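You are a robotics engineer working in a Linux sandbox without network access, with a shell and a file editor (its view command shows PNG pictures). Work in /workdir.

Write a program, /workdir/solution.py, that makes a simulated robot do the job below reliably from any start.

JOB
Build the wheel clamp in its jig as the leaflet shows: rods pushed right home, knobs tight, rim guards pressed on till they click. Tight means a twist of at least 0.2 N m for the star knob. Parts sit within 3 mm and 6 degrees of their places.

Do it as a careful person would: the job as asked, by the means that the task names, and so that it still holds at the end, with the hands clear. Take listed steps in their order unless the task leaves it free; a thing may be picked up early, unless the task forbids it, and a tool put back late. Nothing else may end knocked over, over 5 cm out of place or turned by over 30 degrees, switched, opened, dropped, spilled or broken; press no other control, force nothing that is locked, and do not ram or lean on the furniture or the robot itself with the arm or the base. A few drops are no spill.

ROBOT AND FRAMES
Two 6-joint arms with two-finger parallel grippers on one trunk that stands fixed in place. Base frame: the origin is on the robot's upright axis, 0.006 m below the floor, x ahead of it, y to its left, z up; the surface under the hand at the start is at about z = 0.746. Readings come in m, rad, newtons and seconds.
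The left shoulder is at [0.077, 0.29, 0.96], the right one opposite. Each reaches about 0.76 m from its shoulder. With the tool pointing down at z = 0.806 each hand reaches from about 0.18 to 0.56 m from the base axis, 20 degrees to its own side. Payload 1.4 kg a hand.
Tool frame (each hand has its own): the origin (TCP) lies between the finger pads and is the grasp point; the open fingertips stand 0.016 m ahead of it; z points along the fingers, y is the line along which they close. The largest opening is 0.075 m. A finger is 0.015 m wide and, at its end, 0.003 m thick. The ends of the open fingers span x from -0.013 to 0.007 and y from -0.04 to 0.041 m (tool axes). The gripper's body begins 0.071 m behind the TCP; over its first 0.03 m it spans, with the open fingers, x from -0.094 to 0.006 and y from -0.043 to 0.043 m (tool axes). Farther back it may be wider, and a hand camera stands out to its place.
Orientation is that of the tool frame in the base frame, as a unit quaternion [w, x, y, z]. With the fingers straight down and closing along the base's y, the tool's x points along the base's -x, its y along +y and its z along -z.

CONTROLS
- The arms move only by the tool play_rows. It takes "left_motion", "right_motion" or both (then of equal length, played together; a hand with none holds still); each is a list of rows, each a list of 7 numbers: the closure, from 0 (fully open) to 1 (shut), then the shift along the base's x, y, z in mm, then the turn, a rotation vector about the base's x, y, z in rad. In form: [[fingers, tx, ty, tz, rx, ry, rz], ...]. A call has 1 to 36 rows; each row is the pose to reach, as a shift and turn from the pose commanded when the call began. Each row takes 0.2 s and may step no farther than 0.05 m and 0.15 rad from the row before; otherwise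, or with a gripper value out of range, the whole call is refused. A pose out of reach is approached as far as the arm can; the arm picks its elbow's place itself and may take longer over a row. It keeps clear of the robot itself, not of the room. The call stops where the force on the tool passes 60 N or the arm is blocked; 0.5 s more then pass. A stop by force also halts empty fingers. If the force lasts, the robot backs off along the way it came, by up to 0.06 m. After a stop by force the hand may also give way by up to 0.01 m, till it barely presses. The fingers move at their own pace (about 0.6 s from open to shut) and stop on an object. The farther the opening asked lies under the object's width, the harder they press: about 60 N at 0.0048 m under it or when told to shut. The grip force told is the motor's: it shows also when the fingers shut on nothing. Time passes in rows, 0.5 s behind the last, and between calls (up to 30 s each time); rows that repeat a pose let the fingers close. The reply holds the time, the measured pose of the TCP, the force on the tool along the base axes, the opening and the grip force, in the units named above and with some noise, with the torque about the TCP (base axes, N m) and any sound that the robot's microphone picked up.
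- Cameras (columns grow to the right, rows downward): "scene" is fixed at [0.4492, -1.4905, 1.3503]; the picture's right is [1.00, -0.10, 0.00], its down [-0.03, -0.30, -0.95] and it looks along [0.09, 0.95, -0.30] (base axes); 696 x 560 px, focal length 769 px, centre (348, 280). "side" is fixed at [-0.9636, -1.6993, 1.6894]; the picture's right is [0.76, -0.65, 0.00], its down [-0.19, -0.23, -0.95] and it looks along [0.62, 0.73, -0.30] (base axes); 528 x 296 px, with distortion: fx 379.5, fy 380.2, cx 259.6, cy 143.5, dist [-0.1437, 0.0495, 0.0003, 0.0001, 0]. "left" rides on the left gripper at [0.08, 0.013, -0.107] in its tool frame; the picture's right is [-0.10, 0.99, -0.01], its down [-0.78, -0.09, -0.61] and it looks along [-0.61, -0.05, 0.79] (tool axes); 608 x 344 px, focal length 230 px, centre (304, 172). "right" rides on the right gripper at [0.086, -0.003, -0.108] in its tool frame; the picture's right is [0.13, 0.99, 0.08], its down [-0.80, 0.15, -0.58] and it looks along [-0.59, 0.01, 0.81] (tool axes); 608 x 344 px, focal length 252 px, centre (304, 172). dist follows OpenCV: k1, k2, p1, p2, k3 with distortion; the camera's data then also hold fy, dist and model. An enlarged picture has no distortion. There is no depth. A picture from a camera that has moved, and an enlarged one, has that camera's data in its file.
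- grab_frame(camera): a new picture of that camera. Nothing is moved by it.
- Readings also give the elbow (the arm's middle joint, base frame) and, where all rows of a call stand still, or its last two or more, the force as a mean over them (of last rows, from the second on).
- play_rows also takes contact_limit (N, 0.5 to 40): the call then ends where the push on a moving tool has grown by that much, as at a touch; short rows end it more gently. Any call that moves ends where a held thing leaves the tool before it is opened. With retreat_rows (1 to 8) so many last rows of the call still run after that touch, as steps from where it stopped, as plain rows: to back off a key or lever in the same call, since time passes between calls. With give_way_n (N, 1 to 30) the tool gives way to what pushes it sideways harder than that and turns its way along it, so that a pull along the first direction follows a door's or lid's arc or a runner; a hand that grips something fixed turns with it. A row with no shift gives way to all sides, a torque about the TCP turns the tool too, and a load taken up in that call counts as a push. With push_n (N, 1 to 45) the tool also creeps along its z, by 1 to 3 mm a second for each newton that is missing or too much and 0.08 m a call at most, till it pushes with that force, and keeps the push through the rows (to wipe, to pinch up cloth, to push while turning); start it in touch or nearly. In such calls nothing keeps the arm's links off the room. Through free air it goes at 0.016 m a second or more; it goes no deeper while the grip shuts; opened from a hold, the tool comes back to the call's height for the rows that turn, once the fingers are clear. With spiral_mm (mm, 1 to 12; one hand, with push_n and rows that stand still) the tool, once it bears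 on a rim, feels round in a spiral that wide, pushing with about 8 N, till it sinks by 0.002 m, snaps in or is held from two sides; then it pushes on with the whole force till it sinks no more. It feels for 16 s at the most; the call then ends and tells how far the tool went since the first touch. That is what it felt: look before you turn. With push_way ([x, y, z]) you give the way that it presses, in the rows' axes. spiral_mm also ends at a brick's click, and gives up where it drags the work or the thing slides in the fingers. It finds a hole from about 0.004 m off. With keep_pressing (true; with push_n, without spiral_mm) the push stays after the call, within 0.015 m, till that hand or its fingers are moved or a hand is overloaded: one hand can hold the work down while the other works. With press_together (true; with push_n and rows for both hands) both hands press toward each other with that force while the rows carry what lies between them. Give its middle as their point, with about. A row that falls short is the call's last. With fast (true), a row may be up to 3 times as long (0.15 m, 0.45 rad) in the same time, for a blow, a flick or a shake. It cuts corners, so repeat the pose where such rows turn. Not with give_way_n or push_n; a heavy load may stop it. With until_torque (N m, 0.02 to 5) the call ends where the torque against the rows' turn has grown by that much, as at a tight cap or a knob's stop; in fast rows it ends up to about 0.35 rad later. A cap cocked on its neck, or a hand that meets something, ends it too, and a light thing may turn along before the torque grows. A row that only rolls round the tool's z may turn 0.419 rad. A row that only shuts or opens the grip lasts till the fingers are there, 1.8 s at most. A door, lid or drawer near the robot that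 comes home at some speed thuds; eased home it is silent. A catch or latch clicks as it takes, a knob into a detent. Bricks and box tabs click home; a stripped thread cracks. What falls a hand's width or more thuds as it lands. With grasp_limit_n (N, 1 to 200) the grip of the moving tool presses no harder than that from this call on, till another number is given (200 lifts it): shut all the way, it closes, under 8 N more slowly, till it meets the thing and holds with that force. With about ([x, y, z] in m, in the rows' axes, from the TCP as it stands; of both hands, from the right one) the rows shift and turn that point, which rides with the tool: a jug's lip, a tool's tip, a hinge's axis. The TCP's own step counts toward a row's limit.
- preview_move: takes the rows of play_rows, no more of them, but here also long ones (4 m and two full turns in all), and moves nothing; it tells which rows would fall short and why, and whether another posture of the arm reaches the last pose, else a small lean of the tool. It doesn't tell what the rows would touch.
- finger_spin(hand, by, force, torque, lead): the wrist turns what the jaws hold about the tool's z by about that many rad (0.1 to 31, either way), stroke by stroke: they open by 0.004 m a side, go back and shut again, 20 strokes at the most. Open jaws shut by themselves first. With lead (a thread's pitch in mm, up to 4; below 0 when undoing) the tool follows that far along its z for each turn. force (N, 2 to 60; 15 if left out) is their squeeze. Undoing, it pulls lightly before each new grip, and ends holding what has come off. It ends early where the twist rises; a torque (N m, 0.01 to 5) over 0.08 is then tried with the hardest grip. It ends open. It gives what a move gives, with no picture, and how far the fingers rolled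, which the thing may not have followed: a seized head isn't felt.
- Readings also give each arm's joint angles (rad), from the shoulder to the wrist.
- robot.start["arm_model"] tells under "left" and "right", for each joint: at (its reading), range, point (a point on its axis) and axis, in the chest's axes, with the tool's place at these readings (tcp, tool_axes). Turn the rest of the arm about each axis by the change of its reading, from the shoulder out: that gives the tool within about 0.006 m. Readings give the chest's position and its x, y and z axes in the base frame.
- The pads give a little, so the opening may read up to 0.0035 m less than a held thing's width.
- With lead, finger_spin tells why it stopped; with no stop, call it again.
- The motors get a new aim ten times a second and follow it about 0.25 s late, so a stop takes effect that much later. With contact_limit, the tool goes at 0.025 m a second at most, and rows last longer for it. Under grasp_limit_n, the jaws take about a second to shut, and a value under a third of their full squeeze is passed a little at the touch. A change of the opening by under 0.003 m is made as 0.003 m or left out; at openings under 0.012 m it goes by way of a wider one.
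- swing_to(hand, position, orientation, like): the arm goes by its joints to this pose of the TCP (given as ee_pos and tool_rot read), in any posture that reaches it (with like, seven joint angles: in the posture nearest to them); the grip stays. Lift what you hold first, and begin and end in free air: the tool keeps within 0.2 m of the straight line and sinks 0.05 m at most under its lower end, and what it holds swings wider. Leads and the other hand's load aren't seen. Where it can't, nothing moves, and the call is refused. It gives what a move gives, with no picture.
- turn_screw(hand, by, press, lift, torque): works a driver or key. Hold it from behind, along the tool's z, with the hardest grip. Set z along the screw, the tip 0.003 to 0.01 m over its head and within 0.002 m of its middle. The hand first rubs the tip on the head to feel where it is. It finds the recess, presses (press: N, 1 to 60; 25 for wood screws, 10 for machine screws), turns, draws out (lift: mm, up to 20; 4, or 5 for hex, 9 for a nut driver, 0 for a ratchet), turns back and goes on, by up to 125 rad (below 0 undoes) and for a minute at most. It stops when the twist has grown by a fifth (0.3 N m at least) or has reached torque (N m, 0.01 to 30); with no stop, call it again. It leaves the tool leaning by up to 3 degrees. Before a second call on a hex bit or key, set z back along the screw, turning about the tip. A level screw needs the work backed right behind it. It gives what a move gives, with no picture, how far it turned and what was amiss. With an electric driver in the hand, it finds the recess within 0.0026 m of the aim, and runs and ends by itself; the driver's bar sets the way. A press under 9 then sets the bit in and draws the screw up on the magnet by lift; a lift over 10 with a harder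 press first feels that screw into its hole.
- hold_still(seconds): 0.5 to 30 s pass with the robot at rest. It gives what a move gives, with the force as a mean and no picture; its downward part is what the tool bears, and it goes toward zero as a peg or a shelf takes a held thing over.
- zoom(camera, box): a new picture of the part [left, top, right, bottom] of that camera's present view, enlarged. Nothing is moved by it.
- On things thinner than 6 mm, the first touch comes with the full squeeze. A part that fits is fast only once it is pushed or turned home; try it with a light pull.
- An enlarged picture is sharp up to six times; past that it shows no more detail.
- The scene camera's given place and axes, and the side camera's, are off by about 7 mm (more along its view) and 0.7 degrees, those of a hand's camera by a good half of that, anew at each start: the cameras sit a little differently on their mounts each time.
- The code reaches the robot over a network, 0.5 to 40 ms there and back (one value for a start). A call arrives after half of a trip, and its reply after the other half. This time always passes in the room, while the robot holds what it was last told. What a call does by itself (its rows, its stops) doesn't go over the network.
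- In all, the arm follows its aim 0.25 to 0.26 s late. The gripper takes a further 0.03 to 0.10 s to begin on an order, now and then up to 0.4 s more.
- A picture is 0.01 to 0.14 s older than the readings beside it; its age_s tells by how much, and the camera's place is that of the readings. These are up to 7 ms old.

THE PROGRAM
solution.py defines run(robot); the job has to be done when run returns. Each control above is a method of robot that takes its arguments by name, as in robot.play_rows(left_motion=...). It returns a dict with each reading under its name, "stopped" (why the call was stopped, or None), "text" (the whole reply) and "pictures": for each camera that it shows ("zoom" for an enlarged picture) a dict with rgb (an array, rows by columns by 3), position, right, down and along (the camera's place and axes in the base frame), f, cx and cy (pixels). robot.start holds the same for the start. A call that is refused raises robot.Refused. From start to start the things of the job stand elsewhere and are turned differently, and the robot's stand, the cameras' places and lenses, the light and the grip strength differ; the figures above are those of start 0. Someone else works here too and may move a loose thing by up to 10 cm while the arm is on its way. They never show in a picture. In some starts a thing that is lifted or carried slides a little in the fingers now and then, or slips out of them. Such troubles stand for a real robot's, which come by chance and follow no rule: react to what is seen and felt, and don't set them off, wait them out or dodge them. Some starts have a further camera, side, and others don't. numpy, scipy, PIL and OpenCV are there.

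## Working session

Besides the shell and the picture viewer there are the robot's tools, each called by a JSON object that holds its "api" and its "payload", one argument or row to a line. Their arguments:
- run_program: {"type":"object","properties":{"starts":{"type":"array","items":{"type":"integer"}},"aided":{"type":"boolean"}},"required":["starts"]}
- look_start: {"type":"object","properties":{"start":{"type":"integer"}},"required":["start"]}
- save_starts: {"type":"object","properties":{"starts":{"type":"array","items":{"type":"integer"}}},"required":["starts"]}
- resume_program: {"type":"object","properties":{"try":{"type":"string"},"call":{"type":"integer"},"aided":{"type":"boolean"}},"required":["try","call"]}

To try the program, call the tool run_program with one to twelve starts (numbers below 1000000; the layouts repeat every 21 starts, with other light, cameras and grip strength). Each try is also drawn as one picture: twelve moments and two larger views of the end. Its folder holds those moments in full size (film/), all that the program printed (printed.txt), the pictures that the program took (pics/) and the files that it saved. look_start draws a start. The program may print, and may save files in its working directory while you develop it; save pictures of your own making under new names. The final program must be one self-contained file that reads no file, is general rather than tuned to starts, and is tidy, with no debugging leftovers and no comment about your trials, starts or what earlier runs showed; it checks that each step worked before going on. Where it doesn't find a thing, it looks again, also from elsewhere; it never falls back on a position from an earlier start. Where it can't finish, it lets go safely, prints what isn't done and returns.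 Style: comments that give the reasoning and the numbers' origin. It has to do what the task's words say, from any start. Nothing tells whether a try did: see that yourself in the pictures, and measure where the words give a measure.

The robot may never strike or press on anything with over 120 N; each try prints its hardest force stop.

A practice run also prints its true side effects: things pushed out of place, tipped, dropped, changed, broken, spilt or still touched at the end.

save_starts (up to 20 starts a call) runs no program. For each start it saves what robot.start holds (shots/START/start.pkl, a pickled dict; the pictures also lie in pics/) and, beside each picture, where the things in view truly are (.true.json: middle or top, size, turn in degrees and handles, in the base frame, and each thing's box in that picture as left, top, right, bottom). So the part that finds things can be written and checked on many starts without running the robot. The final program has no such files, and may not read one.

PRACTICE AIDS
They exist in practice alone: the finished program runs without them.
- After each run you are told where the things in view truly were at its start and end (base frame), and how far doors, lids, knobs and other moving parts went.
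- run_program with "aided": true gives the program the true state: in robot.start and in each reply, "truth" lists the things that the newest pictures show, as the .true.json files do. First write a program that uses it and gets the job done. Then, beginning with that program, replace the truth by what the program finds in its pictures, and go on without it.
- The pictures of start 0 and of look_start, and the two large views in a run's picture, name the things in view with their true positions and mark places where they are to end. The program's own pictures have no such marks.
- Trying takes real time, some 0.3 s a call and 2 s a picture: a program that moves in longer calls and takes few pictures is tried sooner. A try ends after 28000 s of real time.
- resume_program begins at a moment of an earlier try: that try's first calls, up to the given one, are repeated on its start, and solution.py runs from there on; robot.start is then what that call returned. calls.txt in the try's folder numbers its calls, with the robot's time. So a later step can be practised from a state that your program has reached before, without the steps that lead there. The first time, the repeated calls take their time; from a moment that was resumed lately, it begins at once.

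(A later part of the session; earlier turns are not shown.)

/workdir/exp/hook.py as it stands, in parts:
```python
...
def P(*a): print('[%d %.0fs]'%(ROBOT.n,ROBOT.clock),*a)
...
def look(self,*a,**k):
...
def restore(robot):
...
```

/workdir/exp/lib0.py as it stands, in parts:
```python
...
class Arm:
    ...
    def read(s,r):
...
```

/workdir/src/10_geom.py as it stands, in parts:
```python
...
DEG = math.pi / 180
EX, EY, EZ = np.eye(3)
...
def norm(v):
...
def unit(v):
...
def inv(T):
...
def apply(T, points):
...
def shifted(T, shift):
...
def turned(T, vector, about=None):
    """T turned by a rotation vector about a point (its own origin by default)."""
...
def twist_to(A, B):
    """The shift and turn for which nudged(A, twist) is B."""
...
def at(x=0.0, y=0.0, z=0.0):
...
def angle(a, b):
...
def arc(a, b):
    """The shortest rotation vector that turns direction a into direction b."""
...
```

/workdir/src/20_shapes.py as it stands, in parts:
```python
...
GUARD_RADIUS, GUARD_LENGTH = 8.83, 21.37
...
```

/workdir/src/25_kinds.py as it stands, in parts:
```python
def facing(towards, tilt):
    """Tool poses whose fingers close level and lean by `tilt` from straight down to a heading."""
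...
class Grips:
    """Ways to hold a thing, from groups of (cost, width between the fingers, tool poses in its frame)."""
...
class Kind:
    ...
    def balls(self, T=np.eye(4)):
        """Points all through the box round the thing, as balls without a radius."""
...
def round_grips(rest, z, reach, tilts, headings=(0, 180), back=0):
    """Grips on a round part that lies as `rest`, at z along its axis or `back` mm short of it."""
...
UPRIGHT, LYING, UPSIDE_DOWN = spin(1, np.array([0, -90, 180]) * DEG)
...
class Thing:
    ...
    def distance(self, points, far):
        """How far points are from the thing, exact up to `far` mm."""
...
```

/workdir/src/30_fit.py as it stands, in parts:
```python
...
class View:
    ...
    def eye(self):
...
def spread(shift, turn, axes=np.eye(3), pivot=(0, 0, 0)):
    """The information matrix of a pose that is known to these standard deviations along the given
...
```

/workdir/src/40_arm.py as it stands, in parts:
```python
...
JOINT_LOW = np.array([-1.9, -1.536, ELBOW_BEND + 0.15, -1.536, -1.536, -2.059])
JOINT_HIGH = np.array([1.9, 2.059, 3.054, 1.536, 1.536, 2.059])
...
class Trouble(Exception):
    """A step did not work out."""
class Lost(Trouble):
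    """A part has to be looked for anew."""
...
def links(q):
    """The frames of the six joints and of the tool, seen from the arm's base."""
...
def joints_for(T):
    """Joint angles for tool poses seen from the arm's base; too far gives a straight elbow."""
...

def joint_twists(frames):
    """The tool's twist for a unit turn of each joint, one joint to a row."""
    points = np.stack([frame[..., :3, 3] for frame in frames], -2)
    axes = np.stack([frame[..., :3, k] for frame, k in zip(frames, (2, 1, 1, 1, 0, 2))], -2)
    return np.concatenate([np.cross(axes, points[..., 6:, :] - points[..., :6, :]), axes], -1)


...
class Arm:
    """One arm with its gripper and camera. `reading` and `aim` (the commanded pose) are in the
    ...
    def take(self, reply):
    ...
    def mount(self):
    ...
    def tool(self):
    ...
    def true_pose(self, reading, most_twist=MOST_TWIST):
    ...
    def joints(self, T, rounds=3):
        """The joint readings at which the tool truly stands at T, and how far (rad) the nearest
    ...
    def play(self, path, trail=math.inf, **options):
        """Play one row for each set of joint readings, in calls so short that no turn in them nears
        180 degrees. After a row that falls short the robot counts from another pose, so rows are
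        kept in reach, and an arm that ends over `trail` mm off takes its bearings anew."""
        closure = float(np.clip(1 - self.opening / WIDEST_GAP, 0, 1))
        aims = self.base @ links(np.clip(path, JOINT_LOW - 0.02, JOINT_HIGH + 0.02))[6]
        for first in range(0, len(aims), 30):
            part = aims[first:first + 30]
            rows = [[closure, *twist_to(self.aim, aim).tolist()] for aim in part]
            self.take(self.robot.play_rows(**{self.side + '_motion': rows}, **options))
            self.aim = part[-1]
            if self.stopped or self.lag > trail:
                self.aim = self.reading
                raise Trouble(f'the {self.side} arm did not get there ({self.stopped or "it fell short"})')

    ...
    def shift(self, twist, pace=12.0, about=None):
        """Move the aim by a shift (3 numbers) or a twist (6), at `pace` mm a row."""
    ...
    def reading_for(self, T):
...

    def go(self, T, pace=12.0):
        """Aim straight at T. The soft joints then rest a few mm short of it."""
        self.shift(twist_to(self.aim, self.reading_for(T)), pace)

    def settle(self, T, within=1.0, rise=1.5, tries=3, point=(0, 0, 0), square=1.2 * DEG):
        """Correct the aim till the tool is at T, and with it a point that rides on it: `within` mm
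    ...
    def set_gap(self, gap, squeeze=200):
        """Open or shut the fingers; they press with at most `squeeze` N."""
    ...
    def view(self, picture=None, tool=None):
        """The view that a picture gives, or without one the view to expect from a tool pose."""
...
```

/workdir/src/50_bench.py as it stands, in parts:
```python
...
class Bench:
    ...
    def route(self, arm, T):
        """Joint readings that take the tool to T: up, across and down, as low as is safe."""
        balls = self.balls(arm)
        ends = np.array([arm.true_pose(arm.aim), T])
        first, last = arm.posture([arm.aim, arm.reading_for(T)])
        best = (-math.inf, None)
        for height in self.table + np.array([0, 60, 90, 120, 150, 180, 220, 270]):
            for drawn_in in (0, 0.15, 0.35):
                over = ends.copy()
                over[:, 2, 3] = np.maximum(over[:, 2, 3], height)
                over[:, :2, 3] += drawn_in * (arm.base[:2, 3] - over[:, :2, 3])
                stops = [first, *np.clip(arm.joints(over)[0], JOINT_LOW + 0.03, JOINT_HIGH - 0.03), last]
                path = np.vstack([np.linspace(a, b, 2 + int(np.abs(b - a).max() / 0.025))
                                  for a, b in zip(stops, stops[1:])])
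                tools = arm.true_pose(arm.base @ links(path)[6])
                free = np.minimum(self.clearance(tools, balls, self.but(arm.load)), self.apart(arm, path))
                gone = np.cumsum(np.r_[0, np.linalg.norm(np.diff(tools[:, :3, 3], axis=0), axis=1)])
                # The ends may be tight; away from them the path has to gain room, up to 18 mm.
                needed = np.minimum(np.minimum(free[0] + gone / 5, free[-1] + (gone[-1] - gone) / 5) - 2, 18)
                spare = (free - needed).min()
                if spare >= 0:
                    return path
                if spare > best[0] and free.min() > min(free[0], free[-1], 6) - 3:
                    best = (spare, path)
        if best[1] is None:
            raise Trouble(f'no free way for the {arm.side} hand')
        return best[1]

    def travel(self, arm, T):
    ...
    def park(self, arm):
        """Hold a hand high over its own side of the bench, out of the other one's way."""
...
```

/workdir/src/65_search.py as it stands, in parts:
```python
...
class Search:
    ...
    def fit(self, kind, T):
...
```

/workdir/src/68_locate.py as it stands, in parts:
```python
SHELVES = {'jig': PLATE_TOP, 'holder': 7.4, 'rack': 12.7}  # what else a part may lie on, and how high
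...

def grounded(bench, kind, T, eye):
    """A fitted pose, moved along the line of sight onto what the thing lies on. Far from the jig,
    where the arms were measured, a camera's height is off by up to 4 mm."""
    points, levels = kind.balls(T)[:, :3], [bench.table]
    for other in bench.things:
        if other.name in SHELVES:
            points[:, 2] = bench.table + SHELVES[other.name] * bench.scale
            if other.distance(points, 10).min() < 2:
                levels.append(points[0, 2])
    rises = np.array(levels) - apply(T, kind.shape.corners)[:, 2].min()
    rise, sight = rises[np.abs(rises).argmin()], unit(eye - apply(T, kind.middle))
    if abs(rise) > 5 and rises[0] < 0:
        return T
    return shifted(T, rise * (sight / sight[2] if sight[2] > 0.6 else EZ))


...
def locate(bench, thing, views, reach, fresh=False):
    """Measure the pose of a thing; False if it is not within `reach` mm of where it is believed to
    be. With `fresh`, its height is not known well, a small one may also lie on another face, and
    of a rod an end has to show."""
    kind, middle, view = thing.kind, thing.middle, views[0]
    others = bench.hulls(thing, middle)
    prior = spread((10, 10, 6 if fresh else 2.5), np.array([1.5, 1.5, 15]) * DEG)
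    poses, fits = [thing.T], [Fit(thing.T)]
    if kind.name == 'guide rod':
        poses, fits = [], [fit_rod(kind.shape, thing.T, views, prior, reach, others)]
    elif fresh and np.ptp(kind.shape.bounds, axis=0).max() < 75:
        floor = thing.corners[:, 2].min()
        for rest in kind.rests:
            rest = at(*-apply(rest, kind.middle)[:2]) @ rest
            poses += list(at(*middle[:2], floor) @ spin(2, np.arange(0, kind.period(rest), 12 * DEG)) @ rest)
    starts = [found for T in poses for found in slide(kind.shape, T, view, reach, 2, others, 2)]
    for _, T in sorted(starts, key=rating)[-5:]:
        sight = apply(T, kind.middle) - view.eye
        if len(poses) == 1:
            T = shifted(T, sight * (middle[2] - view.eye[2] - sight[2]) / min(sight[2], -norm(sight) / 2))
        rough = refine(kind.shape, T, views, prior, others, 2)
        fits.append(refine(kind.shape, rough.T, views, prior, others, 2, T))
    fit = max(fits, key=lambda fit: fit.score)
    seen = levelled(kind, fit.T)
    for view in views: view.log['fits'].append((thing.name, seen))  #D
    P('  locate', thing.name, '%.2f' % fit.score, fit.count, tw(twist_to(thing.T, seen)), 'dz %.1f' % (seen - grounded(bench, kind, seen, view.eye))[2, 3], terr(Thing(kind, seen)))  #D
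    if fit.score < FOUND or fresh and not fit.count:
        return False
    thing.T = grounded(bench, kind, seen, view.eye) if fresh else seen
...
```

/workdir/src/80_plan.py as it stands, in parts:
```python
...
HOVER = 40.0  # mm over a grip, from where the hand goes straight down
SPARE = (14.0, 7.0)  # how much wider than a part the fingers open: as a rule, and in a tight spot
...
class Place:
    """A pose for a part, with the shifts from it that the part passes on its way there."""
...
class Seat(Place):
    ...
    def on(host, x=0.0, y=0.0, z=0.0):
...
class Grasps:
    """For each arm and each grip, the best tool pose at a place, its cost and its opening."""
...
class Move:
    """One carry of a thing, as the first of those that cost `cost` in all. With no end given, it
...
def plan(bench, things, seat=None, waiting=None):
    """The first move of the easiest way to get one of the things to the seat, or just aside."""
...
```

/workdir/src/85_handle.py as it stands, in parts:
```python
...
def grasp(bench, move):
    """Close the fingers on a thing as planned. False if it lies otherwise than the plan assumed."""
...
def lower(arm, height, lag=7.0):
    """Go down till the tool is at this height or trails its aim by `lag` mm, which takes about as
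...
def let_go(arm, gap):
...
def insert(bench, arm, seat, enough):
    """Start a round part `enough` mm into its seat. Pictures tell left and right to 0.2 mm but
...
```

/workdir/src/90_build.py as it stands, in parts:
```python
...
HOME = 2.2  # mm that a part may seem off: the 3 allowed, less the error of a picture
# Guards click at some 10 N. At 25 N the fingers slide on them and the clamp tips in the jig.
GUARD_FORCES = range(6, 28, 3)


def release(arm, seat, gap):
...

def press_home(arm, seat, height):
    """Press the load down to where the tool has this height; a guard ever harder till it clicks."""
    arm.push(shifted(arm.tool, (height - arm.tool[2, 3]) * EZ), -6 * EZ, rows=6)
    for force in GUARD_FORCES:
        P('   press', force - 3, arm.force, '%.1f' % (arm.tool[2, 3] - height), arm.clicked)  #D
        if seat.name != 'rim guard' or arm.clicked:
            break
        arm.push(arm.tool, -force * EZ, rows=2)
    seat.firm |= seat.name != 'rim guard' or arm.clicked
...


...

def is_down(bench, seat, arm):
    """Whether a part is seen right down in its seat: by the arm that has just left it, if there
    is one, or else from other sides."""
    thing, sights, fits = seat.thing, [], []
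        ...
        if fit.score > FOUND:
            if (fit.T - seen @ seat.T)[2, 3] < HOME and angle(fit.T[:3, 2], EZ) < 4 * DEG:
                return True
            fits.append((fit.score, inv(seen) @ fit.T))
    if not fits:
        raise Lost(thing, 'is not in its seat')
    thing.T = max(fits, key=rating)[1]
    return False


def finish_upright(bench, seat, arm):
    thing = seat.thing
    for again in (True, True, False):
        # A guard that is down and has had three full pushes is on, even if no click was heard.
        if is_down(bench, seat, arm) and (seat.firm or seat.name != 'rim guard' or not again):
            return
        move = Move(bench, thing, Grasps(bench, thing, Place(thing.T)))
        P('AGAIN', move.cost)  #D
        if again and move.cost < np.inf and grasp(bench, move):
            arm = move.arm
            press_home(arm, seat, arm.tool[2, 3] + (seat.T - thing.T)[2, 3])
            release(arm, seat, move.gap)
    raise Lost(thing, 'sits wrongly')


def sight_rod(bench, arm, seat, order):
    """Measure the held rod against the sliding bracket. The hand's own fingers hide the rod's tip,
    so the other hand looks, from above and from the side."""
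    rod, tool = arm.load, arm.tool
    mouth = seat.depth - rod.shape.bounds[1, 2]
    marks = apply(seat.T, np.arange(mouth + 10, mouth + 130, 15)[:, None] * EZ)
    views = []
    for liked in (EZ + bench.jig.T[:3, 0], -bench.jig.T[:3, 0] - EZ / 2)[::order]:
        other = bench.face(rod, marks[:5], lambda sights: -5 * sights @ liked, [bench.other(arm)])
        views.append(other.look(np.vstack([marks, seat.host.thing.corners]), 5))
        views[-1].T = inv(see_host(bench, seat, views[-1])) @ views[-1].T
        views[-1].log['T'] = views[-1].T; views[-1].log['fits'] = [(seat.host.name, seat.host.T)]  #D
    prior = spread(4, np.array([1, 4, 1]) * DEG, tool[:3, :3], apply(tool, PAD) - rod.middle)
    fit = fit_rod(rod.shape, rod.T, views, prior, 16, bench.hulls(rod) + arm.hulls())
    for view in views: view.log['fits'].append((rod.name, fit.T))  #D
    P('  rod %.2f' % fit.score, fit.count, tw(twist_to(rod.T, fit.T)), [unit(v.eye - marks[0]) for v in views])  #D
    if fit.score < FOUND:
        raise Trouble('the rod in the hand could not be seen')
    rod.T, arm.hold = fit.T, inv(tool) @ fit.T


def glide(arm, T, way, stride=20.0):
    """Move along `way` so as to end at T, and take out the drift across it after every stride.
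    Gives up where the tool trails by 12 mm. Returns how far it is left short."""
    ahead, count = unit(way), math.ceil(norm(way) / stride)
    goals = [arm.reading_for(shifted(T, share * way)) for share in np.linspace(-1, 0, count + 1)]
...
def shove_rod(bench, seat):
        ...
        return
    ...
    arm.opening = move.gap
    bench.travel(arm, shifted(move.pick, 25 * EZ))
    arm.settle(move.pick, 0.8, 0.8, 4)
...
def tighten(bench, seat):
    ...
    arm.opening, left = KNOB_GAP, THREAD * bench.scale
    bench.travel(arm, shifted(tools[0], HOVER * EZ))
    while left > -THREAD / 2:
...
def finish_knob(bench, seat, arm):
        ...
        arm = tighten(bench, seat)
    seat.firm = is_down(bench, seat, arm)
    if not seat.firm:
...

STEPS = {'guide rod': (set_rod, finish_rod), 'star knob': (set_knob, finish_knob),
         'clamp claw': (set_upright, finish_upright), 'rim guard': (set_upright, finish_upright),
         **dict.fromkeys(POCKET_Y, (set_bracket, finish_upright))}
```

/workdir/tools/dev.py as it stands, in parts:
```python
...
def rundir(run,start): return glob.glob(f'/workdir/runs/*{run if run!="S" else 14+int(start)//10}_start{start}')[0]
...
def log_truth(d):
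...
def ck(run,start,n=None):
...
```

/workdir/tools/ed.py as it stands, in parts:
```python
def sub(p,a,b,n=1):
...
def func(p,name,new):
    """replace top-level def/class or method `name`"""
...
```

```bash
cd /workdir && cat > /tmp/t.py <<'E'
import sys; sys.path.insert(0,'tools')
from dev import *
import json
out=[]
for st in range(20):
    for t in log_truth(rundir('S',st)):
        c=1000*np.array(t['centre']); r=min(np.hypot(c[0]-60,c[1]-s*300) for s in (-1,1))
        if r>675: out.append((round(r),st,t['name']))
print(sorted(set(out))[::-1])
for st,n in ((1,690),(6,820)):
    b=ck('029',st,n); th=[t for t in b.things if t.name=='star knob' and t.loose][0]
    m=plan(b,[th],b.seats[6]); g=inv(m.pick)@th.T
    print(st,th.middle,m.cost,m.arm.side,angle(m.pick[:3,2],-EZ)/DEG,apply(g,[0,0,22]),m.arm.joints(m.pick)[0]/DEG,m.arm.mount[:3,3],joints_for(inv(m.arm.base)@m.pick)/DEG)
E
python3 /tmp/t.py; tools/lg 029 1 690 705;tools/lg 029 6 820 831; tools/show 029 1 697-703 2 0.7; cp v/a.png v/b.png; tools/show 029 6 825-829 2 0.7; python3 -c "
import cv2,numpy as np
a,b=cv2.imread('v/a.png'),cv2.imread('v/b.png'); cv2.imwrite('v/a.png',np.vstack([b[-241:],a[-241:]]))"
```

```text
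[(911, 6, 'leaflet'), (900, 18, 'chrome polish tin'), (880, 2, 'chrome polish tin'), (877, 1, 'leaflet'), (876, 3, 'chrome polish tin'), (875, 12, 'chrome polish tin'), (866, 5, 'chrome polish tin'), (858, 2, 'leaflet'), (851, 1, 'chrome polish tin'), (835, 0, 'leaflet'), (829, 8, 'chrome polish tin'), (820, 4, 'leaflet'), (809, 7, 'leaflet'), (805, 10, 'chrome polish tin'), (803, 5, 'leaflet'), (801, 13, 'chrome polish tin'), (800, 3, 'leaflet'), (795, 15, 'leaflet'), (788, 11, 'leaflet'), (786, 9, 'leaflet'), (773, 19, 'leaflet'), (772, 8, 'leaflet'), (771, 18, 'solid tyre'), (771, 17, 'leaflet'), (757, 16, 'leaflet'), (745, 5, 'solid tyre'), (733, 18, 'leaflet'), (733, 6, 'star knob'), (730, 1, 'star knob'), (729, 13, 'leaflet'), (717, 12, 'leaflet'), (715, 6, 'clamp claw'), (708, 14, 'leaflet'), (703, 16, 'star knob'), (698, 1, 'solid tyre'), (696, 11, 'end bracket'), (687, 15, 'clamp claw'), (683, 6, 'sliding bracket'), (680, 10, 'leaflet'), (678, 19, 'star knob'), (677, 11, 'sliding bracket')]
1 [730.69   3.06 746.85] 5603.654059775692 right 58.00000000000001 [-4.24  0.   28.95] [23.86 87.96 23.75 11.44 -2.72  2.89] [  84.37   -6.07 -103.2 ] [24.64 84.41 32.12  5.47  1.41  0.88]
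6 [760.09 -69.8  749.33] 2116.078866905481 right 59.00000000000001 [-1.56 -0.   21.74] [19.42 86.08 27.67  5.97  1.85 -2.23] [  78.3    -9.42 -108.82] [18.04 89.96 21.1   9.94 -0.73 -0.44]
[690] host 0.52 295 [0.19 -0.52 1.33 -0.18 0.53 -0.28]
[690] seated 0.57 [0.17 0.09 0.3 0.2 -0.94 14.14] [4.1 -3.3 -5.5]
[690] CKPT star knob of the head carriage
[690] move star knob [731. 3. 747.] right 5603.7 58 ROUGH
[693] locate star knob 0.60 333 [0.56 0.09 -0.26 0. -0. 1.53] dz -0.3 [2.2 -4.8 -5.4]
[697] locate star knob 0.58 333 [-0.06 0.19 0.74 0. -0. -0.57] dz 0.5 [2.2 -4.7 -4.7]
[701] locate star knob 0.59 334 [-1.1 0.81 -0.42 0. 0. 0.1 ] dz 0.0 [1.1 -3.8 -5.1]
[705] TROUBLE a star knob is not between the fingers
[820] host 0.52 277 [-0.95 0.83 1.23 -0.1 0.62 -0.55]
[820] seated 0.56 [0.48 0.2 0.24 0.32 -0.82 36.29] [2.7 -2.8 -6.3]
[820] CKPT star knob of the head carriage
[820] move star knob [760. -70. 749.] right 2116.1 59 ROUGH
[823] locate star knob 0.50 300 [-0.75 -0.96 -1.08 0. 0. 0.46] dz -1.1 [4.3 -2.8 -6.8]
[825] locate star knob 0.40 300 [-4.36 -2.84 0.72 -0. 0. -5.97] dz -0.4 [-0. -5.6 -6. ]
[829] locate star knob 0.40 286 [-9.31 -0.76 0.59 0. -0. -3.08] dz 0.2 [-9.3 -6.4 -5.4]
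[831] TROUBLE a star knob is not between the fingers
```

View /workdir/v/a.png

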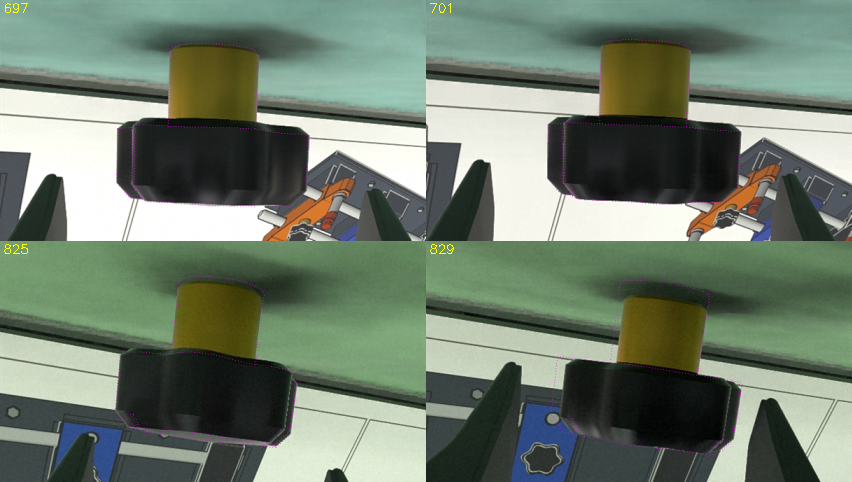

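```bash
cd /workdir && tools/lg 029 16 1003 1017 "." 150| tail -12; tools/pl 029 16 1012 1016; tools/lg 029 16 1017 1520 "press|AGAIN|seated|move|MISSED|heard|CKPT|TROUBLE" 100 | awk '/press/{p=p" "$3":"$(NF-1); next} {if(p) print "  press"p; p=""; print}' | head -50; sed -n '/^def knob_shape/,/return/p' src/20_shapes.py
```

```text
[1004] @ -0.16 0.03 -6.10 behind 0.9 [-4.2 -1.8 -1.4]
[1005] press 3 [-3.8 -0.3 4.2] -0.6 False
[1010] host 0.55 267 [-0.23 1.72 2.23 0.06 -0.44 -0.25]
[1010] seated 0.49 [-0.39 -0.08 1.41 -0.13 0.12 0.15] [-3.4 -6.8 -9.8]
[1010] CKPT near claw of the sliding bracket
[1010] move rim guard [321. -353. 739.] right 11.6 45 45 to rim guard on the far claw of the end bracket
[1012] locate rim guard 0.71 379 [-0.01 -0.03 1.05 0. 0. 5.49] dz 1.0 [-2.2 -7. -9.2]
[1014] locate rim guard 0.58 400 [0. -0.4 -0.01 -0. -0. -0.09] dz 1.0 [-2.2 -7.4 -9.2]
 #1016 play_rows ['stops so far: 1, the hardest at 72 N', 'stopped in row 1 (right hand): the force on the tool passed its limit at 72 N (the readings
[1016] TROUBLE the right arm did not get there (stopped in row 1 (right hand): the force on the tool passed its limit at 72 N (the readings are from a
 #1017 play_rows ['stops so far: 1, the hardest at 72 N']
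 #1018 play_rows ['stops so far: 1, the hardest at 72 N']
1013 [0. 0. 0. 0. 0. 0.] [ 0.45  0.33 -0.04 -0.46  0.6   0.76] [ 0.4   0.53 -1.53]
1015 [-0.11  4.66  0.08 -4.59 -0.03 -0.32] [-0.68  4.   -0.04 -3.42 -1.94  0.33] [ 0.5   2.13 -9.43]
1016 [-0.97  3.36 -0.12 -2.89 -2.47  0.29] [-0.97  3.36 -0.12 -2.89 -2.47  0.29] [ 1.4   1.63 -6.43]
[1018] move rim guard [321. -353. 739.] right 12.2 45 45 to rim guard on the far claw of the end bra
[1020] move rim guard [322. -353. 739.] right 12.9 45 45 to rim guard on the far claw of the end bra
[1048] MISSED
[1064] MISSED
  press 3:-1.7 6:-2.4 9:-3.8 12:-6.4 15:-8.8 18:-12.2 21:-16.8 24:-21.6
[1091] seated 0.49 [-0.18 -1.7 1.93 2.48 -0.27 0.03] [-3.3 1.4 -11.8]
[1091] AGAIN 0.3836373815896489
  press 3:0.5 6:0.4 9:-0.8 12:-2.4 15:-4.0 18:-6.5 21:-10.2 24:-12.6
[1121] seated 0.48 [-0.38 -0.05 2. 0.39 0.11 0.35] [-3.3 -1.6 -10.8]
[1121] AGAIN 0.3836373815896489
  press 3:-0.3 6:-0.7 9:-1.8 12:-2.6 15:-4.0 18:-6.3 21:-9.6 24:-12.3
[1146] seated 0.43 [0.61 -0.53 1.79 0.45 -0.02 0.84] [-3.3 -1.6 -10.8]
[1146] CKPT rim guard on the far claw of the end bracket
[1146] move rim guard [282. -597. 730.] right 12.1 25 45 to [390. -260. 721.]
[1172] move rim guard [383. -259. 731.] right 4.4 20 20 to rim guard on the far claw of the sliding 
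[1202] MISSED
[1223] MISSED
  press 3:2.9 6:3.0 9:1.9 12:0.1 15:-3.7 18:-10.3 21:-18.8 24:-25.1
[1255] seated 0.62 [-0.05 0.03 1.88 0.01 -0.32 -0.04] [-1.3 -4.2 -10.8]
[1255] AGAIN 0.16207516107234252
  press 3:-1.5 6:-2.2 9:-3.2 12:-4.2 15:-6.8 18:-9.1 21:-11.3 24:-16.3
[1280] seated 0.58 [1.59 0.14 1.68 -0.27 0.61 -0.71] [-1.3 -5.2 -10.8]
[1280] AGAIN 0.16207516107234252
  press 3:-0.3 6:-0.4 9:-1.2 12:-2.3 15:-3.3 18:-4.4 21:-6.2 24:-7.4
[1304] seated 0.59 [-0.35 0.33 2.27 -0.16 -0.09 0.17] [-2.3 -5.2 -10.8]
[1306] seated 0.71 [0.44 0.68 1.66 -0.63 -0.22 -0.04] [-2.3 -5.2 -10.8]
[1306] CKPT rim guard on the far claw of the sliding bracket
[1306] move rim guard [287. -295. 730.] right 13.4 27 45 to [400. -30. 721.]
[1326] move rim guard [396. -31. 731.] left 3.6 0 0 to rim guard on the near claw of the end bracket
[1353] MISSED
  press 3:-0.6 6:-0.7 9:-1.2 12:-1.7 15:-2.6 18:-3.7 21:-4.8 24:-6.9
[1379] seated 0.62 [0.38 0.13 2.05 0.28 0.32 0.28] [-5.4 -4.2 -10.8]
[1379] AGAIN 0.0
  press 3:0.6 6:0.9 9:0.4 12:-0.3 15:-1.0 18:-2.6 21:-3.4 24:-4.7
[1404] seated 0.65 [0.09 0.23 2.19 -0.23 -0.07 -0. ] [-5.4 -4.2 -10.8]
[1404] AGAIN 0.0
  press 3:0.5 6:0.5 9:-0.1 12:-0.4 15:-1.2 18:-2.3 21:-3.6 24:-5.1
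[1429] seated 0.65 [-0.3 0.48 1.7 -0.05 -0.09 0.37] [-5.4 -4.2 -10.8]
[1429] CKPT rim guard on the near claw of the end bracket
[1429] move rim guard [320. -400. 737.] right 3.3 11 ROUGH
[1449] move rim guard [391. -261. 730.] right 15.2 30 60 to rim guard on the near claw of the slidin
  press 3:-0.1 6:0.5 9:-0.2 12:-0.4 15:-1.1 18:-1.6 21:-2.4 24:-2.8
[1491] seated 0.56 [0.14 0.23 2.62 0.09 0.34 -0.18] [-3.4 -5.8 -10.8]
[1493] seated 0.64 [0.05 0.09 2.12 -0.35 0.07 -0.07] [-3.4 -5.8 -10.8]
[1493] AGAIN 0.0
  press 3:1.7 6:2.3 9:1.8 12:1.1 15:0.7
 #1509 play_rows ['heard: snap', 'stops so far: 1, the hardest at 72 N']
  press 18:-1.6
[1514] seated 0.63 [0.71 -0.04 0.14 0.03 0.26 -0.18] [-3.4 -5.8 -9.8]
[1514] CKPT rim guard on the near claw of the sliding bracket
def knob_shape():
    shape = Shape()
    shape.lathe([(8.26, 0.4), (8.26, 15.25)])
    star = 16.72 + 1.85 * np.cos(6 * np.arange(72) * 5 * DEG)
    levels = ((1, 15.25), (1, 25.5), (0.856, KNOB_HEIGHT))
    shape.loft([circle(k * star, z, 72) for k, z in levels], round_=True, soft=(1,), solid=False)
    shape.hulls.append(Hull([circle(k * 14.5, z, 12) for k, z in levels]))
    for lobes in spin(2, np.arange(3) * 60 * DEG):
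        shape.hulls.append(Hull([apply(lobes, rectangle(17, 2.8, z)) for z in (15.25, 25.5)]))
    return shape
```

```bash
cd /workdir && sed -n '/^def guard_shape/,/return/p' src/20_shapes.py; grep -n "^FINGER" src/20_shapes.py; python3 - <<'E'
import sys; sys.path.insert(0,'tools')
from ed import *
# joints kept in range without dropping the hand
sub('40_','''def joint_twists(frames):''','''def in_range(q, margin):
    """Joint angles, brought `margin` inside their limits. An elbow that has to bend for this does
    so in place, so that the hand comes back a little and does not sink."""
    q = q + np.maximum(JOINT_LOW[2] + margin - q[..., 2:3], 0) * [0, -0.5, 1, -0.5, 0, 0]
    return np.clip(q, JOINT_LOW + margin, JOINT_HIGH - margin)


def joint_twists(frames):''')
sub('40_',"links(np.clip(path, JOINT_LOW - 0.02, JOINT_HIGH + 0.02))[6]","links(in_range(path, -0.02))[6]")
sub('50_',"*np.clip(arm.joints(over)[0], JOINT_LOW + 0.03, JOINT_HIGH - 0.03), last]","*in_range(arm.joints(over)[0], 0.03), last]")
sub('40_','''    def go(self, T, pace=12.0):
        """Aim straight at T. The soft joints then rest a few mm short of it."""
        self.shift(twist_to(self.aim, self.reading_for(T)), pace)
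''','''    def over(self, T, height):
        """The pose so many mm over T, or the nearest one in reach."""
        return self.true_pose(self.base @ links(in_range(self.joints(shifted(T, height * EZ))[0], 0))[6])
''')
sub('90_',"bench.travel(arm, shifted(tools[0], HOVER * EZ))","bench.travel(arm, arm.over(tools[0], 25))")
sub('90_',"bench.travel(arm, shifted(move.pick, 25 * EZ))","bench.travel(arm, arm.over(move.pick, 25))")
# rods rest on what is under them
func('68_','grounded','''
def shelves_under(bench, points, within):
    """For each point, the height of the table or of a shelf that is `within` mm of being under it."""
    heights = np.full(len(points), bench.table)
    for other in bench.things:
        if other.name in SHELVES:
            top = bench.table + SHELVES[other.name] * bench.scale
            heights[other.distance(points * [1, 1, 0] + (top - 2) * EZ, 10) < within] = top
    return heights


def grounded(bench, kind, T, eye):
    """A fitted pose, moved along the line of sight onto what the thing lies on. Far from the jig,
    where the arms were measured, a camera's height is off by up to 4 mm."""
    middle = apply(T, kind.middle)
    if kind.name == 'guide rod':
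        # Pictures give its height only to some 8 mm, but it lies as low as its supports allow.
        level, along = unit(T[:3, 2] * [1, 1, 0]), np.linspace(*kind.shape.bounds[:, 2], 61)
        slopes = np.linspace(-0.1, 0.1, 101)
        lows = (shelves_under(bench, middle + along[:, None] * level, -1) - slopes[:, None] * along).max(1)
        rises, most = lows.min(keepdims=True) + kind.shape.bounds[1, 0] - middle[2], 11
        resting = turned(T, arc(T[:3, 2], unit(level + slopes[lows.argmin()] * EZ)), middle)
    else:
        levels = np.r_[bench.table, shelves_under(bench, kind.balls(T)[:, :3], 1)]
        rises, most, resting = levels - apply(T, kind.shape.corners)[:, 2].min(), 6, T
    rise, sight = rises[np.abs(rises).argmin()], unit(eye - middle)
    if abs(rise) > most and rises[0] < 0:
        return T
    return shifted(resting, rise * (sight / sight[2] if sight[2] > 0.6 else EZ))
''')
sub('68_',"prior = spread((10, 10, 6 if fresh else 2.5),","prior = spread((0.6 * reach, 0.6 * reach, 6 if fresh else 2.5),")
sub('68_',"    for _, T in sorted(starts, key=rating)[-5:]:\n","    for T in poses[:1] + [T for _, T in sorted(starts, key=rating)[-5:]]:\n")
sub('68_',"        if len(poses) == 1:\n            T = shifted(T, sight * (middle[2] - view.eye[2] - sight[2]) / min(sight[2], -norm(sight) / 2))\n",
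 "        if len(poses) == 1 and unit(sight)[2] < -0.4:\n            T = shifted(T, sight * (middle[2] - view.eye[2] - sight[2]) / sight[2])\n")
# guards
sub('90_',"""# Guards click at some 10 N. At 25 N the fingers slide on them and the clamp tips in the jig.
GUARD_FORCES = range(6, 28, 3)
""","")
func('90_','press_home','''
def press(arm, way, forces):
    """Press along `way` with each of these forces in turn, till a click is heard or the hand
    begins to slide: by the readings the arm's links alone give way by 0.2 mm to the newton."""
    start, force = arm.tool, 0
    for force in forces:
        arm.push(arm.tool, force * way, rows=3)
        P('   press', force, arm.force, (arm.tool - start)[:3, 3], arm.clicked)  #D
        if arm.clicked or norm((arm.tool - start)[:3, 3]) > 5 + 0.3 * force:
            break
    # The links spring back, so the force is taken off in steps.
    for rest in np.r_[np.arange(force - 12, 5, -12), 2, 0]:
        arm.push(arm.tool, rest * way, rows=2)


def press_home(arm, seat, height):
    """Press the load down to where the tool has this height. Over 15 N the fingers slide on it."""
    arm.push(shifted(arm.tool, (height - arm.tool[2, 3]) * EZ), -6 * EZ, rows=6)
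    press(arm, -EZ, (7, 11, 15) if seat.name == 'rim guard' and not arm.clicked else ())
    seat.firm |= seat.name != 'rim guard' or arm.clicked
''')
func('90_','finish_upright','''
def finish_upright(bench, seat, arm):
    thing = seat.thing
    for again in (True, True, False):
        if is_down(bench, seat, arm):
            return
        move = Move(bench, thing, Grasps(bench, thing, Place(thing.T)))
        P('AGAIN', move.cost)  #D
        if again and move.cost < np.inf and grasp(bench, move):
            arm = move.arm
            press_home(arm, seat, arm.tool[2, 3] + (seat.T - thing.T)[2, 3])
            release(arm, seat, move.gap)
    raise Lost(thing, 'sits wrongly')


def thumb_guard(bench, seat):
    """Press on a guard's top with the shut fingertips, up to the 42 N that a push fit may take."""
    guard = seat.thing
    tips = Grips([(0, -SPARE[1], at(z=guard.shape.bounds[1, 2]) @ facing(0, np.arange(8, 65, 4) * DEG) @ at(-7, 0, -16))])
    move = Move(bench, guard, Grasps(bench, guard, seat, tips))
    arm = move.arm
    P('THUMB', arm.side, '%.1f' % move.cost, '%.0f' % (angle(move.pick[:3, 2], -EZ) / DEG))  #D
    if move.cost == np.inf:
        raise Trouble(f'the top of the {seat.label} is out of reach')
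    bench.park(bench.other(arm))
    bench.travel(arm, arm.over(move.pick, 20))
    arm.set_gap(0)
    for height in (5, 2):
        locate(bench, guard, [arm.look(guard.corners, 10)], 6)
        arm.settle(shifted(move.pick, guard.middle - apply(seat.T, guard.kind.middle) + height * EZ), 0.8, 1.5)
    lower(arm, arm.tool[2, 3] - 4, 3)
    # The claws stand outside the pockets, and a push straight down would tip the clamp. One that
    # leans inwards by 12 degrees passes through the pocket's edge.
    inward = -np.sign(apply(inv(bench.jig.T), guard.middle)[0]) * bench.jig.T[:3, 0]
    guard.T, arm.clicked = seat.T, False
    press(arm, unit(0.21 * inward - EZ), range(6, 47, 5))
    seat.firm = arm.clicked
    let_go(arm, 2 * GUARD_RADIUS + SPARE[0])
    return arm


def finish_guard(bench, seat, arm):
    for pressed in range(4):
        # Short of its click a guard stands only 2 mm high. One that is seen right down after two
        # full pushes is on, even if nothing was heard.
        rise = seen_rise(bench, seat, arm, HOME if seat.firm else 1 if pressed > 1 else seat.depth - 3)
        if rise < (HOME if seat.firm else 1 if pressed > 1 else -math.inf):
            return
        if rise > seat.depth - 3:
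            raise Lost(seat.thing, 'sits wrongly')
        arm = thumb_guard(bench, seat)
    raise Trouble(f'the {seat.label} does not click')
''')
s=open('src/90_build.py').read()
s=s.replace('''def is_down(bench, seat, arm):
    """Whether a part is seen right down in its seat: by the arm that has just left it, if there
    is one, or else from other sides."""''','''def seen_rise(bench, seat, arm, enough=HOME):
    """How many mm a part stands over its seat. The arm that has just left it looks first, if there
    is one; unless that shows less than `enough`, it is looked at from other sides too."""''')
s=s.replace('''            if (fit.T - seen @ seat.T)[2, 3] < HOME and angle(fit.T[:3, 2], EZ) < 4 * DEG:
                return True
            fits.append((fit.score, inv(seen) @ fit.T))''','''            # A lean of 4 degrees counts like standing just too high.
            rise = max((fit.T - seen @ seat.T)[2, 3], HOME - 4 + angle(fit.T[:3, 2], EZ) / DEG)
            if rise < enough:
                return rise
            fits.append((fit.score, rise, inv(seen) @ fit.T))''')
s=s.replace('''    thing.T = max(fits, key=rating)[1]
    return False''','''    _, rise, thing.T = max(fits, key=rating)
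    return rise''')
s=s.replace("if is_down(bench, seat, arm):","if seen_rise(bench, seat, arm) < HOME:").replace("seat.firm = is_down(bench, seat, arm)","seat.firm = seen_rise(bench, seat, arm) < HOME")
s=s.replace("'rim guard': (set_upright, finish_upright)","'rim guard': (set_upright, finish_guard)")
s=s.replace("""    guard = seat.thing
    tips =""","""    guard, guard.T = seat.thing, seat.T
    tips =""")
open('src/90_build.py','w').write(s)
E
grep -n "\.go(" src/*.py; cat > exp/g.py <<'E'
@dev_run
def run(robot):
    b=restore(robot); b.unseen=0
    _push=Arm.push
    def push(self,*a,**k):
        _push(self,*a,**k); r=robot.grab_frame(camera='scene')
        print('       ',[(t['name'][:3],[round(1000*x) for x in t['centre']],t['tilt']) for t in r['truth'] if t['name'] in('end bracket','rim guard') and norm(1000*np.array(t['centre'])-self.tool[:3,3])<(40 if t['name']=='rim guard' else 999)])
    Arm.push=push
    for seat in b.seats[11:14]:
        seat.firm=False; arm=thumb_guard(b,seat); seen_rise(b,seat,arm,5)
E
python3 tools/build.py exp/hook.py exp/g.py 029:16:1514; tools/show 029 16 1012,1014 2 0.8
```

```text
def guard_shape():
    shape = Shape()
    shape.lathe([(8.43, 0), (GUARD_RADIUS, 0.4), (GUARD_RADIUS, 13.84), (6.57, 15.73),
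                 (6.57, 17.57), (8.36, 19.37), (7.45, GUARD_LENGTH)], soft=(1,))
    shape.mark(circle(5.3), -EZ)
    return shape
139:FINGER_Z, FINGER_FAR, FINGER_THICK = (-52, -16, 0, 16), (-90, -40, -20, -3.5), (24, 9.3, 5.6, 2.9)
2761 lines
```

View /workdir/v/a.png

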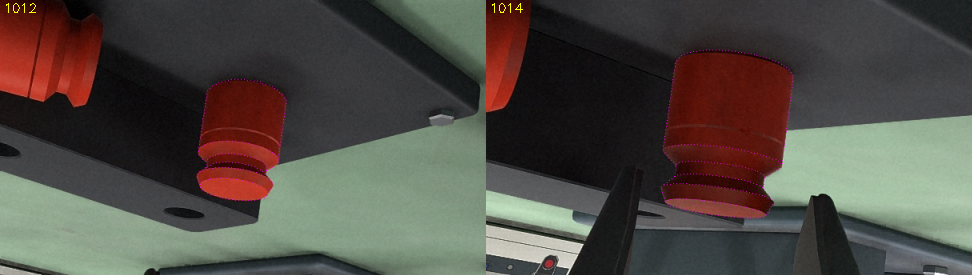

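{"api": "resume_program", "payload": {
  "try": "029_start16",
  "call": 1514,
  "aided": true
}}

```text
start 16: the program ran to its end; ended at 2139 s after 102 calls; force stops 1, the hardest at 72 N; side effects: none; picture: runs/030_start16/film.png
truly, at the start (base frame, m): end bracket middle [0.69, 0.275, 0.745], turned 115.0 degrees; head carriage middle [0.402, 0.263, 0.752], turned 16.0 degrees; sliding bracket middle [0.569, 0.173, 0.752], turned 78.0 degrees; guide rod middle [0.3, 0.027, 0.737], turned 173.0 degrees; guide rod middle [0.403, -0.033, 0.737], turned 172.0 degrees; clamp claw middle [0.488, -0.415, 0.761], turned -168.0 degrees; clamp claw middle [0.539, -0.499, 0.761], turned 163.0 degrees; clamp claw middle [0.357, -0.265, 0.761], turned 153.0 degrees; clamp claw middle [0.33, -0.219, 0.761], turned -89.0 degrees; star knob middle [0.758, -0.387, 0.745], turned -74.0 degrees; star knob middle [0.472, -0.457, 0.745], turned -20.0 degrees; rim guard middle [0.289, -0.288, 0.739], turned -136.0 degrees; rim guard middle [0.322, -0.394, 0.747], turned -75.0 degrees; rim guard middle [0.323, -0.346, 0.749], turned -86.0 degrees; rim guard middle [0.279, -0.588, 0.739], turned 175.0 degrees
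truly, at the end (base frame, m): end bracket middle [0.524, 0.065, 0.777], turned -94.0 degrees; head carriage middle [0.516, -0.057, 0.784], turned 86.0 degrees; sliding bracket middle [0.508, -0.178, 0.784], turned 86.0 degrees; guide rod middle [0.552, -0.081, 0.776], turned -4.0 degrees; guide rod middle [0.477, -0.076, 0.776], turned 176.0 degrees; clamp claw middle [0.452, 0.069, 0.804], turned -157.0 degrees; clamp claw middle [0.597, 0.058, 0.804], turned -107.0 degrees; clamp claw middle [0.436, -0.173, 0.804], turned 150.0 degrees; clamp claw middle [0.58, -0.182, 0.804], turned -105.0 degrees; star knob middle [0.508, -0.178, 0.806], turned -40.0 degrees; star knob middle [0.516, -0.057, 0.806], turned -58.0 degrees; rim guard middle [0.453, 0.069, 0.835], turned -136.0 degrees; rim guard middle [0.436, -0.173, 0.834], turned 165.0 degrees; rim guard middle [0.597, 0.058, 0.835], turned -41.0 degrees; rim guard middle [0.58, -0.183, 0.835], turned 139.0 degrees; leaflet middle [0.791, -0.105, 0.863], turned -92.0 degrees
```

```bash
cd /workdir && tools/lg 030 16 0 999 | grep -v "stops so far: 1, the hardest at 72 N'\]$" | awk '/^ \[\(/{t=$0; next} {print $0, t; t=""}' | cut -c1-175 | grep -v host
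```

```text
[0] THUMB left 1.3 32 
[4] locate rim guard 0.64 352 [-1.45 -1.06 2.24 -0. 0. 5.55] dz 0.0 [-4.8 -2.7 -8.5] 
[8] locate rim guard 0.61 351 [-0.87 -1.19 0.67 0. 0. -2.55] dz 0.0 [-5.7 -3.9 -7.9] 
[9] lower above 4.0 behind -3.2 [5.5 -2.2 0.1] [0.93 1.69] 
[10] lower above 1.6 behind -1.6 [4.2 -1.9 0.3] [1.83 1.89] 
[11] lower above 0.9 behind -0.5 [2.7 -1.3 3.4] [3.53 0.99] 
[12] lower above 0.8 behind 0.9 [6.2 -2.7 5.5] [3.83 0.79] 
[13] lower above 0.4 behind 2.0 [-1.2 0.1 3.2] [3.73 0.39] 
[14] lower above 0.2 behind 3.3 [1.9 -1.3 3.5] [4.13 -0.01] 
[16] press 6 [3.7 -1.7 8.9] [-2.24 2.38 -1.72] False  [('end', [524, 65, 777], 0), ('rim', [597, 58, 835], 0)]
[18] press 11 [-2.9 1.6 10.1] [-4.76 3.76 -4.04] False  [('end', [524, 65, 777], 0), ('rim', [596, 58, 835], 1)]
[20] press 16 [0.1 0.8 17. ] [-6.52 2.77 -6.23] False  [('end', [524, 65, 777], 0), ('rim', [596, 58, 835], 1)]
[22] press 21 [3. -0.8 23.3] [-8.63 3.97 -9.76] False  [('end', [524, 65, 777], 0), ('rim', [595, 58, 835], 4)]
[31] seated 0.70 [0.27 -0.03 1.94 -0.04 0.65 0. ] [-3.3 -1.6 -10.8] 
[31] THUMB right 0.6 20 
[35] locate rim guard 0.68 307 [-1.47 0.37 2.3 -0. -0. -14.35] dz 0.0 [-2.8 -3.8 -8.5] 
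[38] locate rim guard 0.61 320 [-0.05 -0.25 0.51 0. 0. -1.69] dz 0.0 [-2.8 -4. -8. ] 
[41] lower above 4.0 behind 0.4 [4.7 1.1 0.7] [2.74 2.15] 
[42] lower above 2.8 behind 3.2 [2.2 0.1 2.2] [3.44 2.45] 
[44] press 6 [-4.3 -1.4 4.4] [-1.2 0.27 -1.44] False  [('end', [524, 65, 777], 0), ('rim', [581, -182, 835], 1)]
[46] press 11 [3.9 0.7 12.2] [-3.71 -0.9 -3.14] False  [('end', [524, 65, 777], 0), ('rim', [580, -183, 835], 5)]
[48] press 16 [3.2 0.1 17.5] [-7.02 -0.79 -5.06] False  [('end', [524, 65, 777], 0), ('rim', [579, -183, 835], 7)]
[50] press 21 [4.6 1. 21.5] [-12.19 -2.22 -7.4 ] False  [('end', [524, 65, 777], 0), ('rim', [576, -183, 835], 10)]
[59] seated 0.73 [-0.25 0.33 1.56 -0.2 -0.34 -0.05] [-1.3 -4.2 -10.8] 
[59] THUMB left 0.1 8 
[63] locate rim guard 0.63 281 [-1.07 -0.51 3.25 0. 0. -0.88] dz 0.0 [-6.5 -4.7 -7.5] 
[67] locate rim guard 0.66 260 [0.32 0.07 1.06 0. 0. -2.05] dz 0.0 [-6.2 -4.7 -6.5] 
[68] lower above 4.0 behind -2.0 [-3.2 1.7 -0.8] [0.43 0.54] 
[69] lower above 1.5 behind -0.5 [1.8 -0.3 0.9] [0.73 -0.16] 
[70] lower above 1.4 behind 0.9 [1.3 -0.4 1.1] [0.63 -0.06] 
[71] lower above -0.2 behind 0.8 [-0.9 0.6 0.8] [0.93 0.74] 
[73] press 6 [-4.5 2. 5.9] [3.3 -0.76 -1.83] False  [('end', [524, 65, 777], 0), ('rim', [454, 68, 835], 3)]
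[75] press 11 [-0.2 -0.8 15.4] [4.47 0.26 -3.1 ] False  [('end', [524, 65, 777], 0), ('rim', [454, 68, 835], 4)]
[77] press 16 [-4.3 1.1 17.9] [6.18 0.47 -3.96] False  [('end', [524, 65, 777], 0), ('rim', [455, 68, 835], 7)]
[79] press 21 [-4.9 0.2 22.7] [7.69 0.58 -4.83] False  [('end', [524, 65, 777], 0), ('rim', [456, 68, 835], 10)]
[81] press 26 [-7. 0.9 27.2] [8.42 0.47 -6.06] False  [('end', [524, 65, 777], 0), ('rim', [456, 68, 835], 10)]
[83] press 31 [-6.8 0.1 29.7] [8.42 1.18 -9.88] False  [('end', [524, 65, 777], 0), ('rim', [456, 68, 835], 10)]
[85] press 36 [-9.3 1.2 35.2] [7.46 1.58 -13.16] False  [('end', [524, 65, 777], 0), ('rim', [457, 68, 835], 11)]
[87] press 41 [-9.9 0.9 43.1] [7.98 1.79 -14.81] False  [('end', [524, 65, 777], 0), ('rim', [457, 68, 835], 11)]
[89] press 46 [-13. 2.2 49.4] [8.39 1.99 -15.87] False  [('end', [524, 65, 777], 0), ('rim', [457, 68, 835], 11)]
[102] seated 0.55 [0.3 -0.02 2.7 -0.08 0.17 -0.29] [-6.4 -4.2 -10.8] 
[102] end; cpu 2 
```

```bash
cd /workdir && sed -n '/^def claw_shape/,/return/p' src/20_shapes.py; tools/lg 029 7 0 9999 "press|snap" | awk '/press/{p=p" "$3":"$(NF-1); next} {print p; p=""}' | cut -c1-200; cat > exp/g.py <<'E'
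def cap_press(bench,seat,z):
    guard=seat.thing; guard.T=shifted(seat.T,1.8*EZ)
    move=Move(bench,guard,Grasps(bench,guard,Place(guard.T),Grips([(0,17,round_grips(UPRIGHT,z+2,2,range(0,60,5),[0]))],bench.scale)))
    P('CAP',move.arm.side,angle(move.pick[:3,2],-EZ)/DEG)
    if grasp(bench,move):
        arm=move.arm; P('gap',arm.gap); arm.look(guard.corners,15)
        press(arm,-EZ,range(6,42,5)); arm.look(guard.corners,15); P('gap',arm.gap); release(arm,seat,move.gap)
    return move.arm
@dev_run
def run(robot):
    b=restore(robot); b.unseen=0
    _push=Arm.push
    def push(self,*a,**k):
        _push(self,*a,**k); r=robot.grab_frame(camera='scene')
        print('       ',[(t['name'][:3],[round(1000*x) for x in t['centre']],t['tilt']) for t in r['truth'] if t['name'] in('clamp claw','rim guard') and norm(1000*np.array(t['centre'])-self.tool[:3,3])<60],self.gap)
    Arm.push=push
    for k,seat in enumerate(b.seats[11:14]):
        seat.firm=False
        if k==1: arm=thumb_guard(b,seat)
        if not seat.firm: arm=cap_press(b,seat,15.5)
        seen_rise(b,seat,arm,5)
E
sed -i 's/unit(0.21 \* inward - EZ)/unit(0.0 * inward - EZ)/' src/90_build.py; python3 tools/build.py exp/hook.py exp/g.py 029:16:1514
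```

```text
def claw_shape():
    shape = Shape()
    shape.lathe([(3.8, 0), (4.55, 1), (4.55, CLAW_PIN), (9.95, CLAW_PIN), (9.95, 22.1),
                 (9.55, 22.5), (7.81, 22.5), (7.81, 49.4), (7.4, CLAW_SHOULDER),
                 (4.69, CLAW_SHOULDER), (4.69, 59.4), (3.85, CLAW_LENGTH)])
    return shape
 3:-0.3 3:-1.9 3:-1.5 3:-0.8 3:1.2 6:1.1 9:0.2 12:-1.1 15:-2.6 18:-6.3 21:-11.2 24:-17.7 3:0.3 6:0.5 9:-0.1 12:-0.9 15:-1.9 18:-3.7 21:-5.9 24:-9.0
 3:-0.9 6:-1.0 9:-2.2
 12:-4.2 3:-7.8 6:-16.0 9:-20.8 12:-28.4 15:-32.2 18:-35.1 21:-41.1 24:-44.2 3:0.5 6:0.5 9:-0.0 12:-0.6
 15:-1.5 3:-0.6 6:-1.0 9:-1.4 12:-2.2 15:-3.1
2772 lines
```

{"api": "resume_program", "payload": {
  "try": "029_start16",
  "call": 1514,
  "aided": true
}}

```text
start 16: the program ran to its end; ended at 2068 s after 12 calls; force stops 0; side effects: none; picture: runs/031_start16/film.png
truly, at the start (base frame, m): end bracket middle [0.69, 0.275, 0.745], turned 115.0 degrees; head carriage middle [0.402, 0.263, 0.752], turned 16.0 degrees; sliding bracket middle [0.569, 0.173, 0.752], turned 78.0 degrees; guide rod middle [0.3, 0.027, 0.737], turned 173.0 degrees; guide rod middle [0.403, -0.033, 0.737], turned 172.0 degrees; clamp claw middle [0.488, -0.415, 0.761], turned -168.0 degrees; clamp claw middle [0.539, -0.499, 0.761], turned 163.0 degrees; clamp claw middle [0.357, -0.265, 0.761], turned 153.0 degrees; clamp claw middle [0.33, -0.219, 0.761], turned -89.0 degrees; star knob middle [0.758, -0.387, 0.745], turned -74.0 degrees; star knob middle [0.472, -0.457, 0.745], turned -20.0 degrees; rim guard middle [0.289, -0.288, 0.739], turned -136.0 degrees; rim guard middle [0.322, -0.394, 0.747], turned -75.0 degrees; rim guard middle [0.323, -0.346, 0.749],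 turned -86.0 degrees; rim guard middle [0.279, -0.588, 0.739], turned 175.0 degrees
truly, at the end (base frame, m): end bracket middle [0.524, 0.065, 0.777], turned -94.0 degrees; head carriage middle [0.516, -0.057, 0.784], turned 86.0 degrees; sliding bracket middle [0.508, -0.178, 0.784], turned 86.0 degrees; guide rod middle [0.552, -0.081, 0.776], turned -4.0 degrees; guide rod middle [0.477, -0.076, 0.776], turned 176.0 degrees; clamp claw middle [0.452, 0.069, 0.804], turned -158.0 degrees; clamp claw middle [0.596, 0.058, 0.804], turned -106.0 degrees; clamp claw middle [0.436, -0.173, 0.804], turned 150.0 degrees; clamp claw middle [0.581, -0.183, 0.804], turned -106.0 degrees; star knob middle [0.508, -0.178, 0.806], turned -40.0 degrees; star knob middle [0.516, -0.057, 0.806], turned -58.0 degrees; rim guard middle [0.436, -0.173, 0.834], turned 164.0 degrees; rim guard middle [0.596, 0.058, 0.835], turned -56.0 degrees; rim guard middle [0.58, -0.183, 0.835], turned 140.0 degrees; leaflet middle [0.791, -0.105, 0.863], turned -92.0 degrees
```

```bash
cd /workdir && tools/lg 031 16 0 999 | grep -v "\['stops so far: 1, the hardest at 72 N'\]$" | awk '/^ \[\(/{t=$0; next} {print $0, t; t=""}' | cut -c1-175 | grep -v "host\|lower\|locate"
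```

```text
[0] CAP left 29.999999999999996 
Traceback (most recent call last): 
 File "solution.py", line 2714, in run 
 try: body(ROBOT) 
 ~~~~^^^^^^^ 
 File "solution.py", line 2769, in run 
 if not seat.firm: arm=cap_press(b,seat,15.5) 
 ~~~~~~~~~^^^^^^^^^^^^^ 
 File "solution.py", line 2754, in cap_press 
 if grasp(bench,move): 
 ~~~~~^^^^^^^^^^^^ 
 File "solution.py", line 2113, in grasp 
 check_grip(arm) 
 ~~~~~~~~~~^^^^^ 
 File "solution.py", line 2063, in check_grip 
 raise Lost(thing, 'is not between the fingers') 
<run_path>.Lost: a rim guard is not between the fingers 
[12] end; cpu 0 
```

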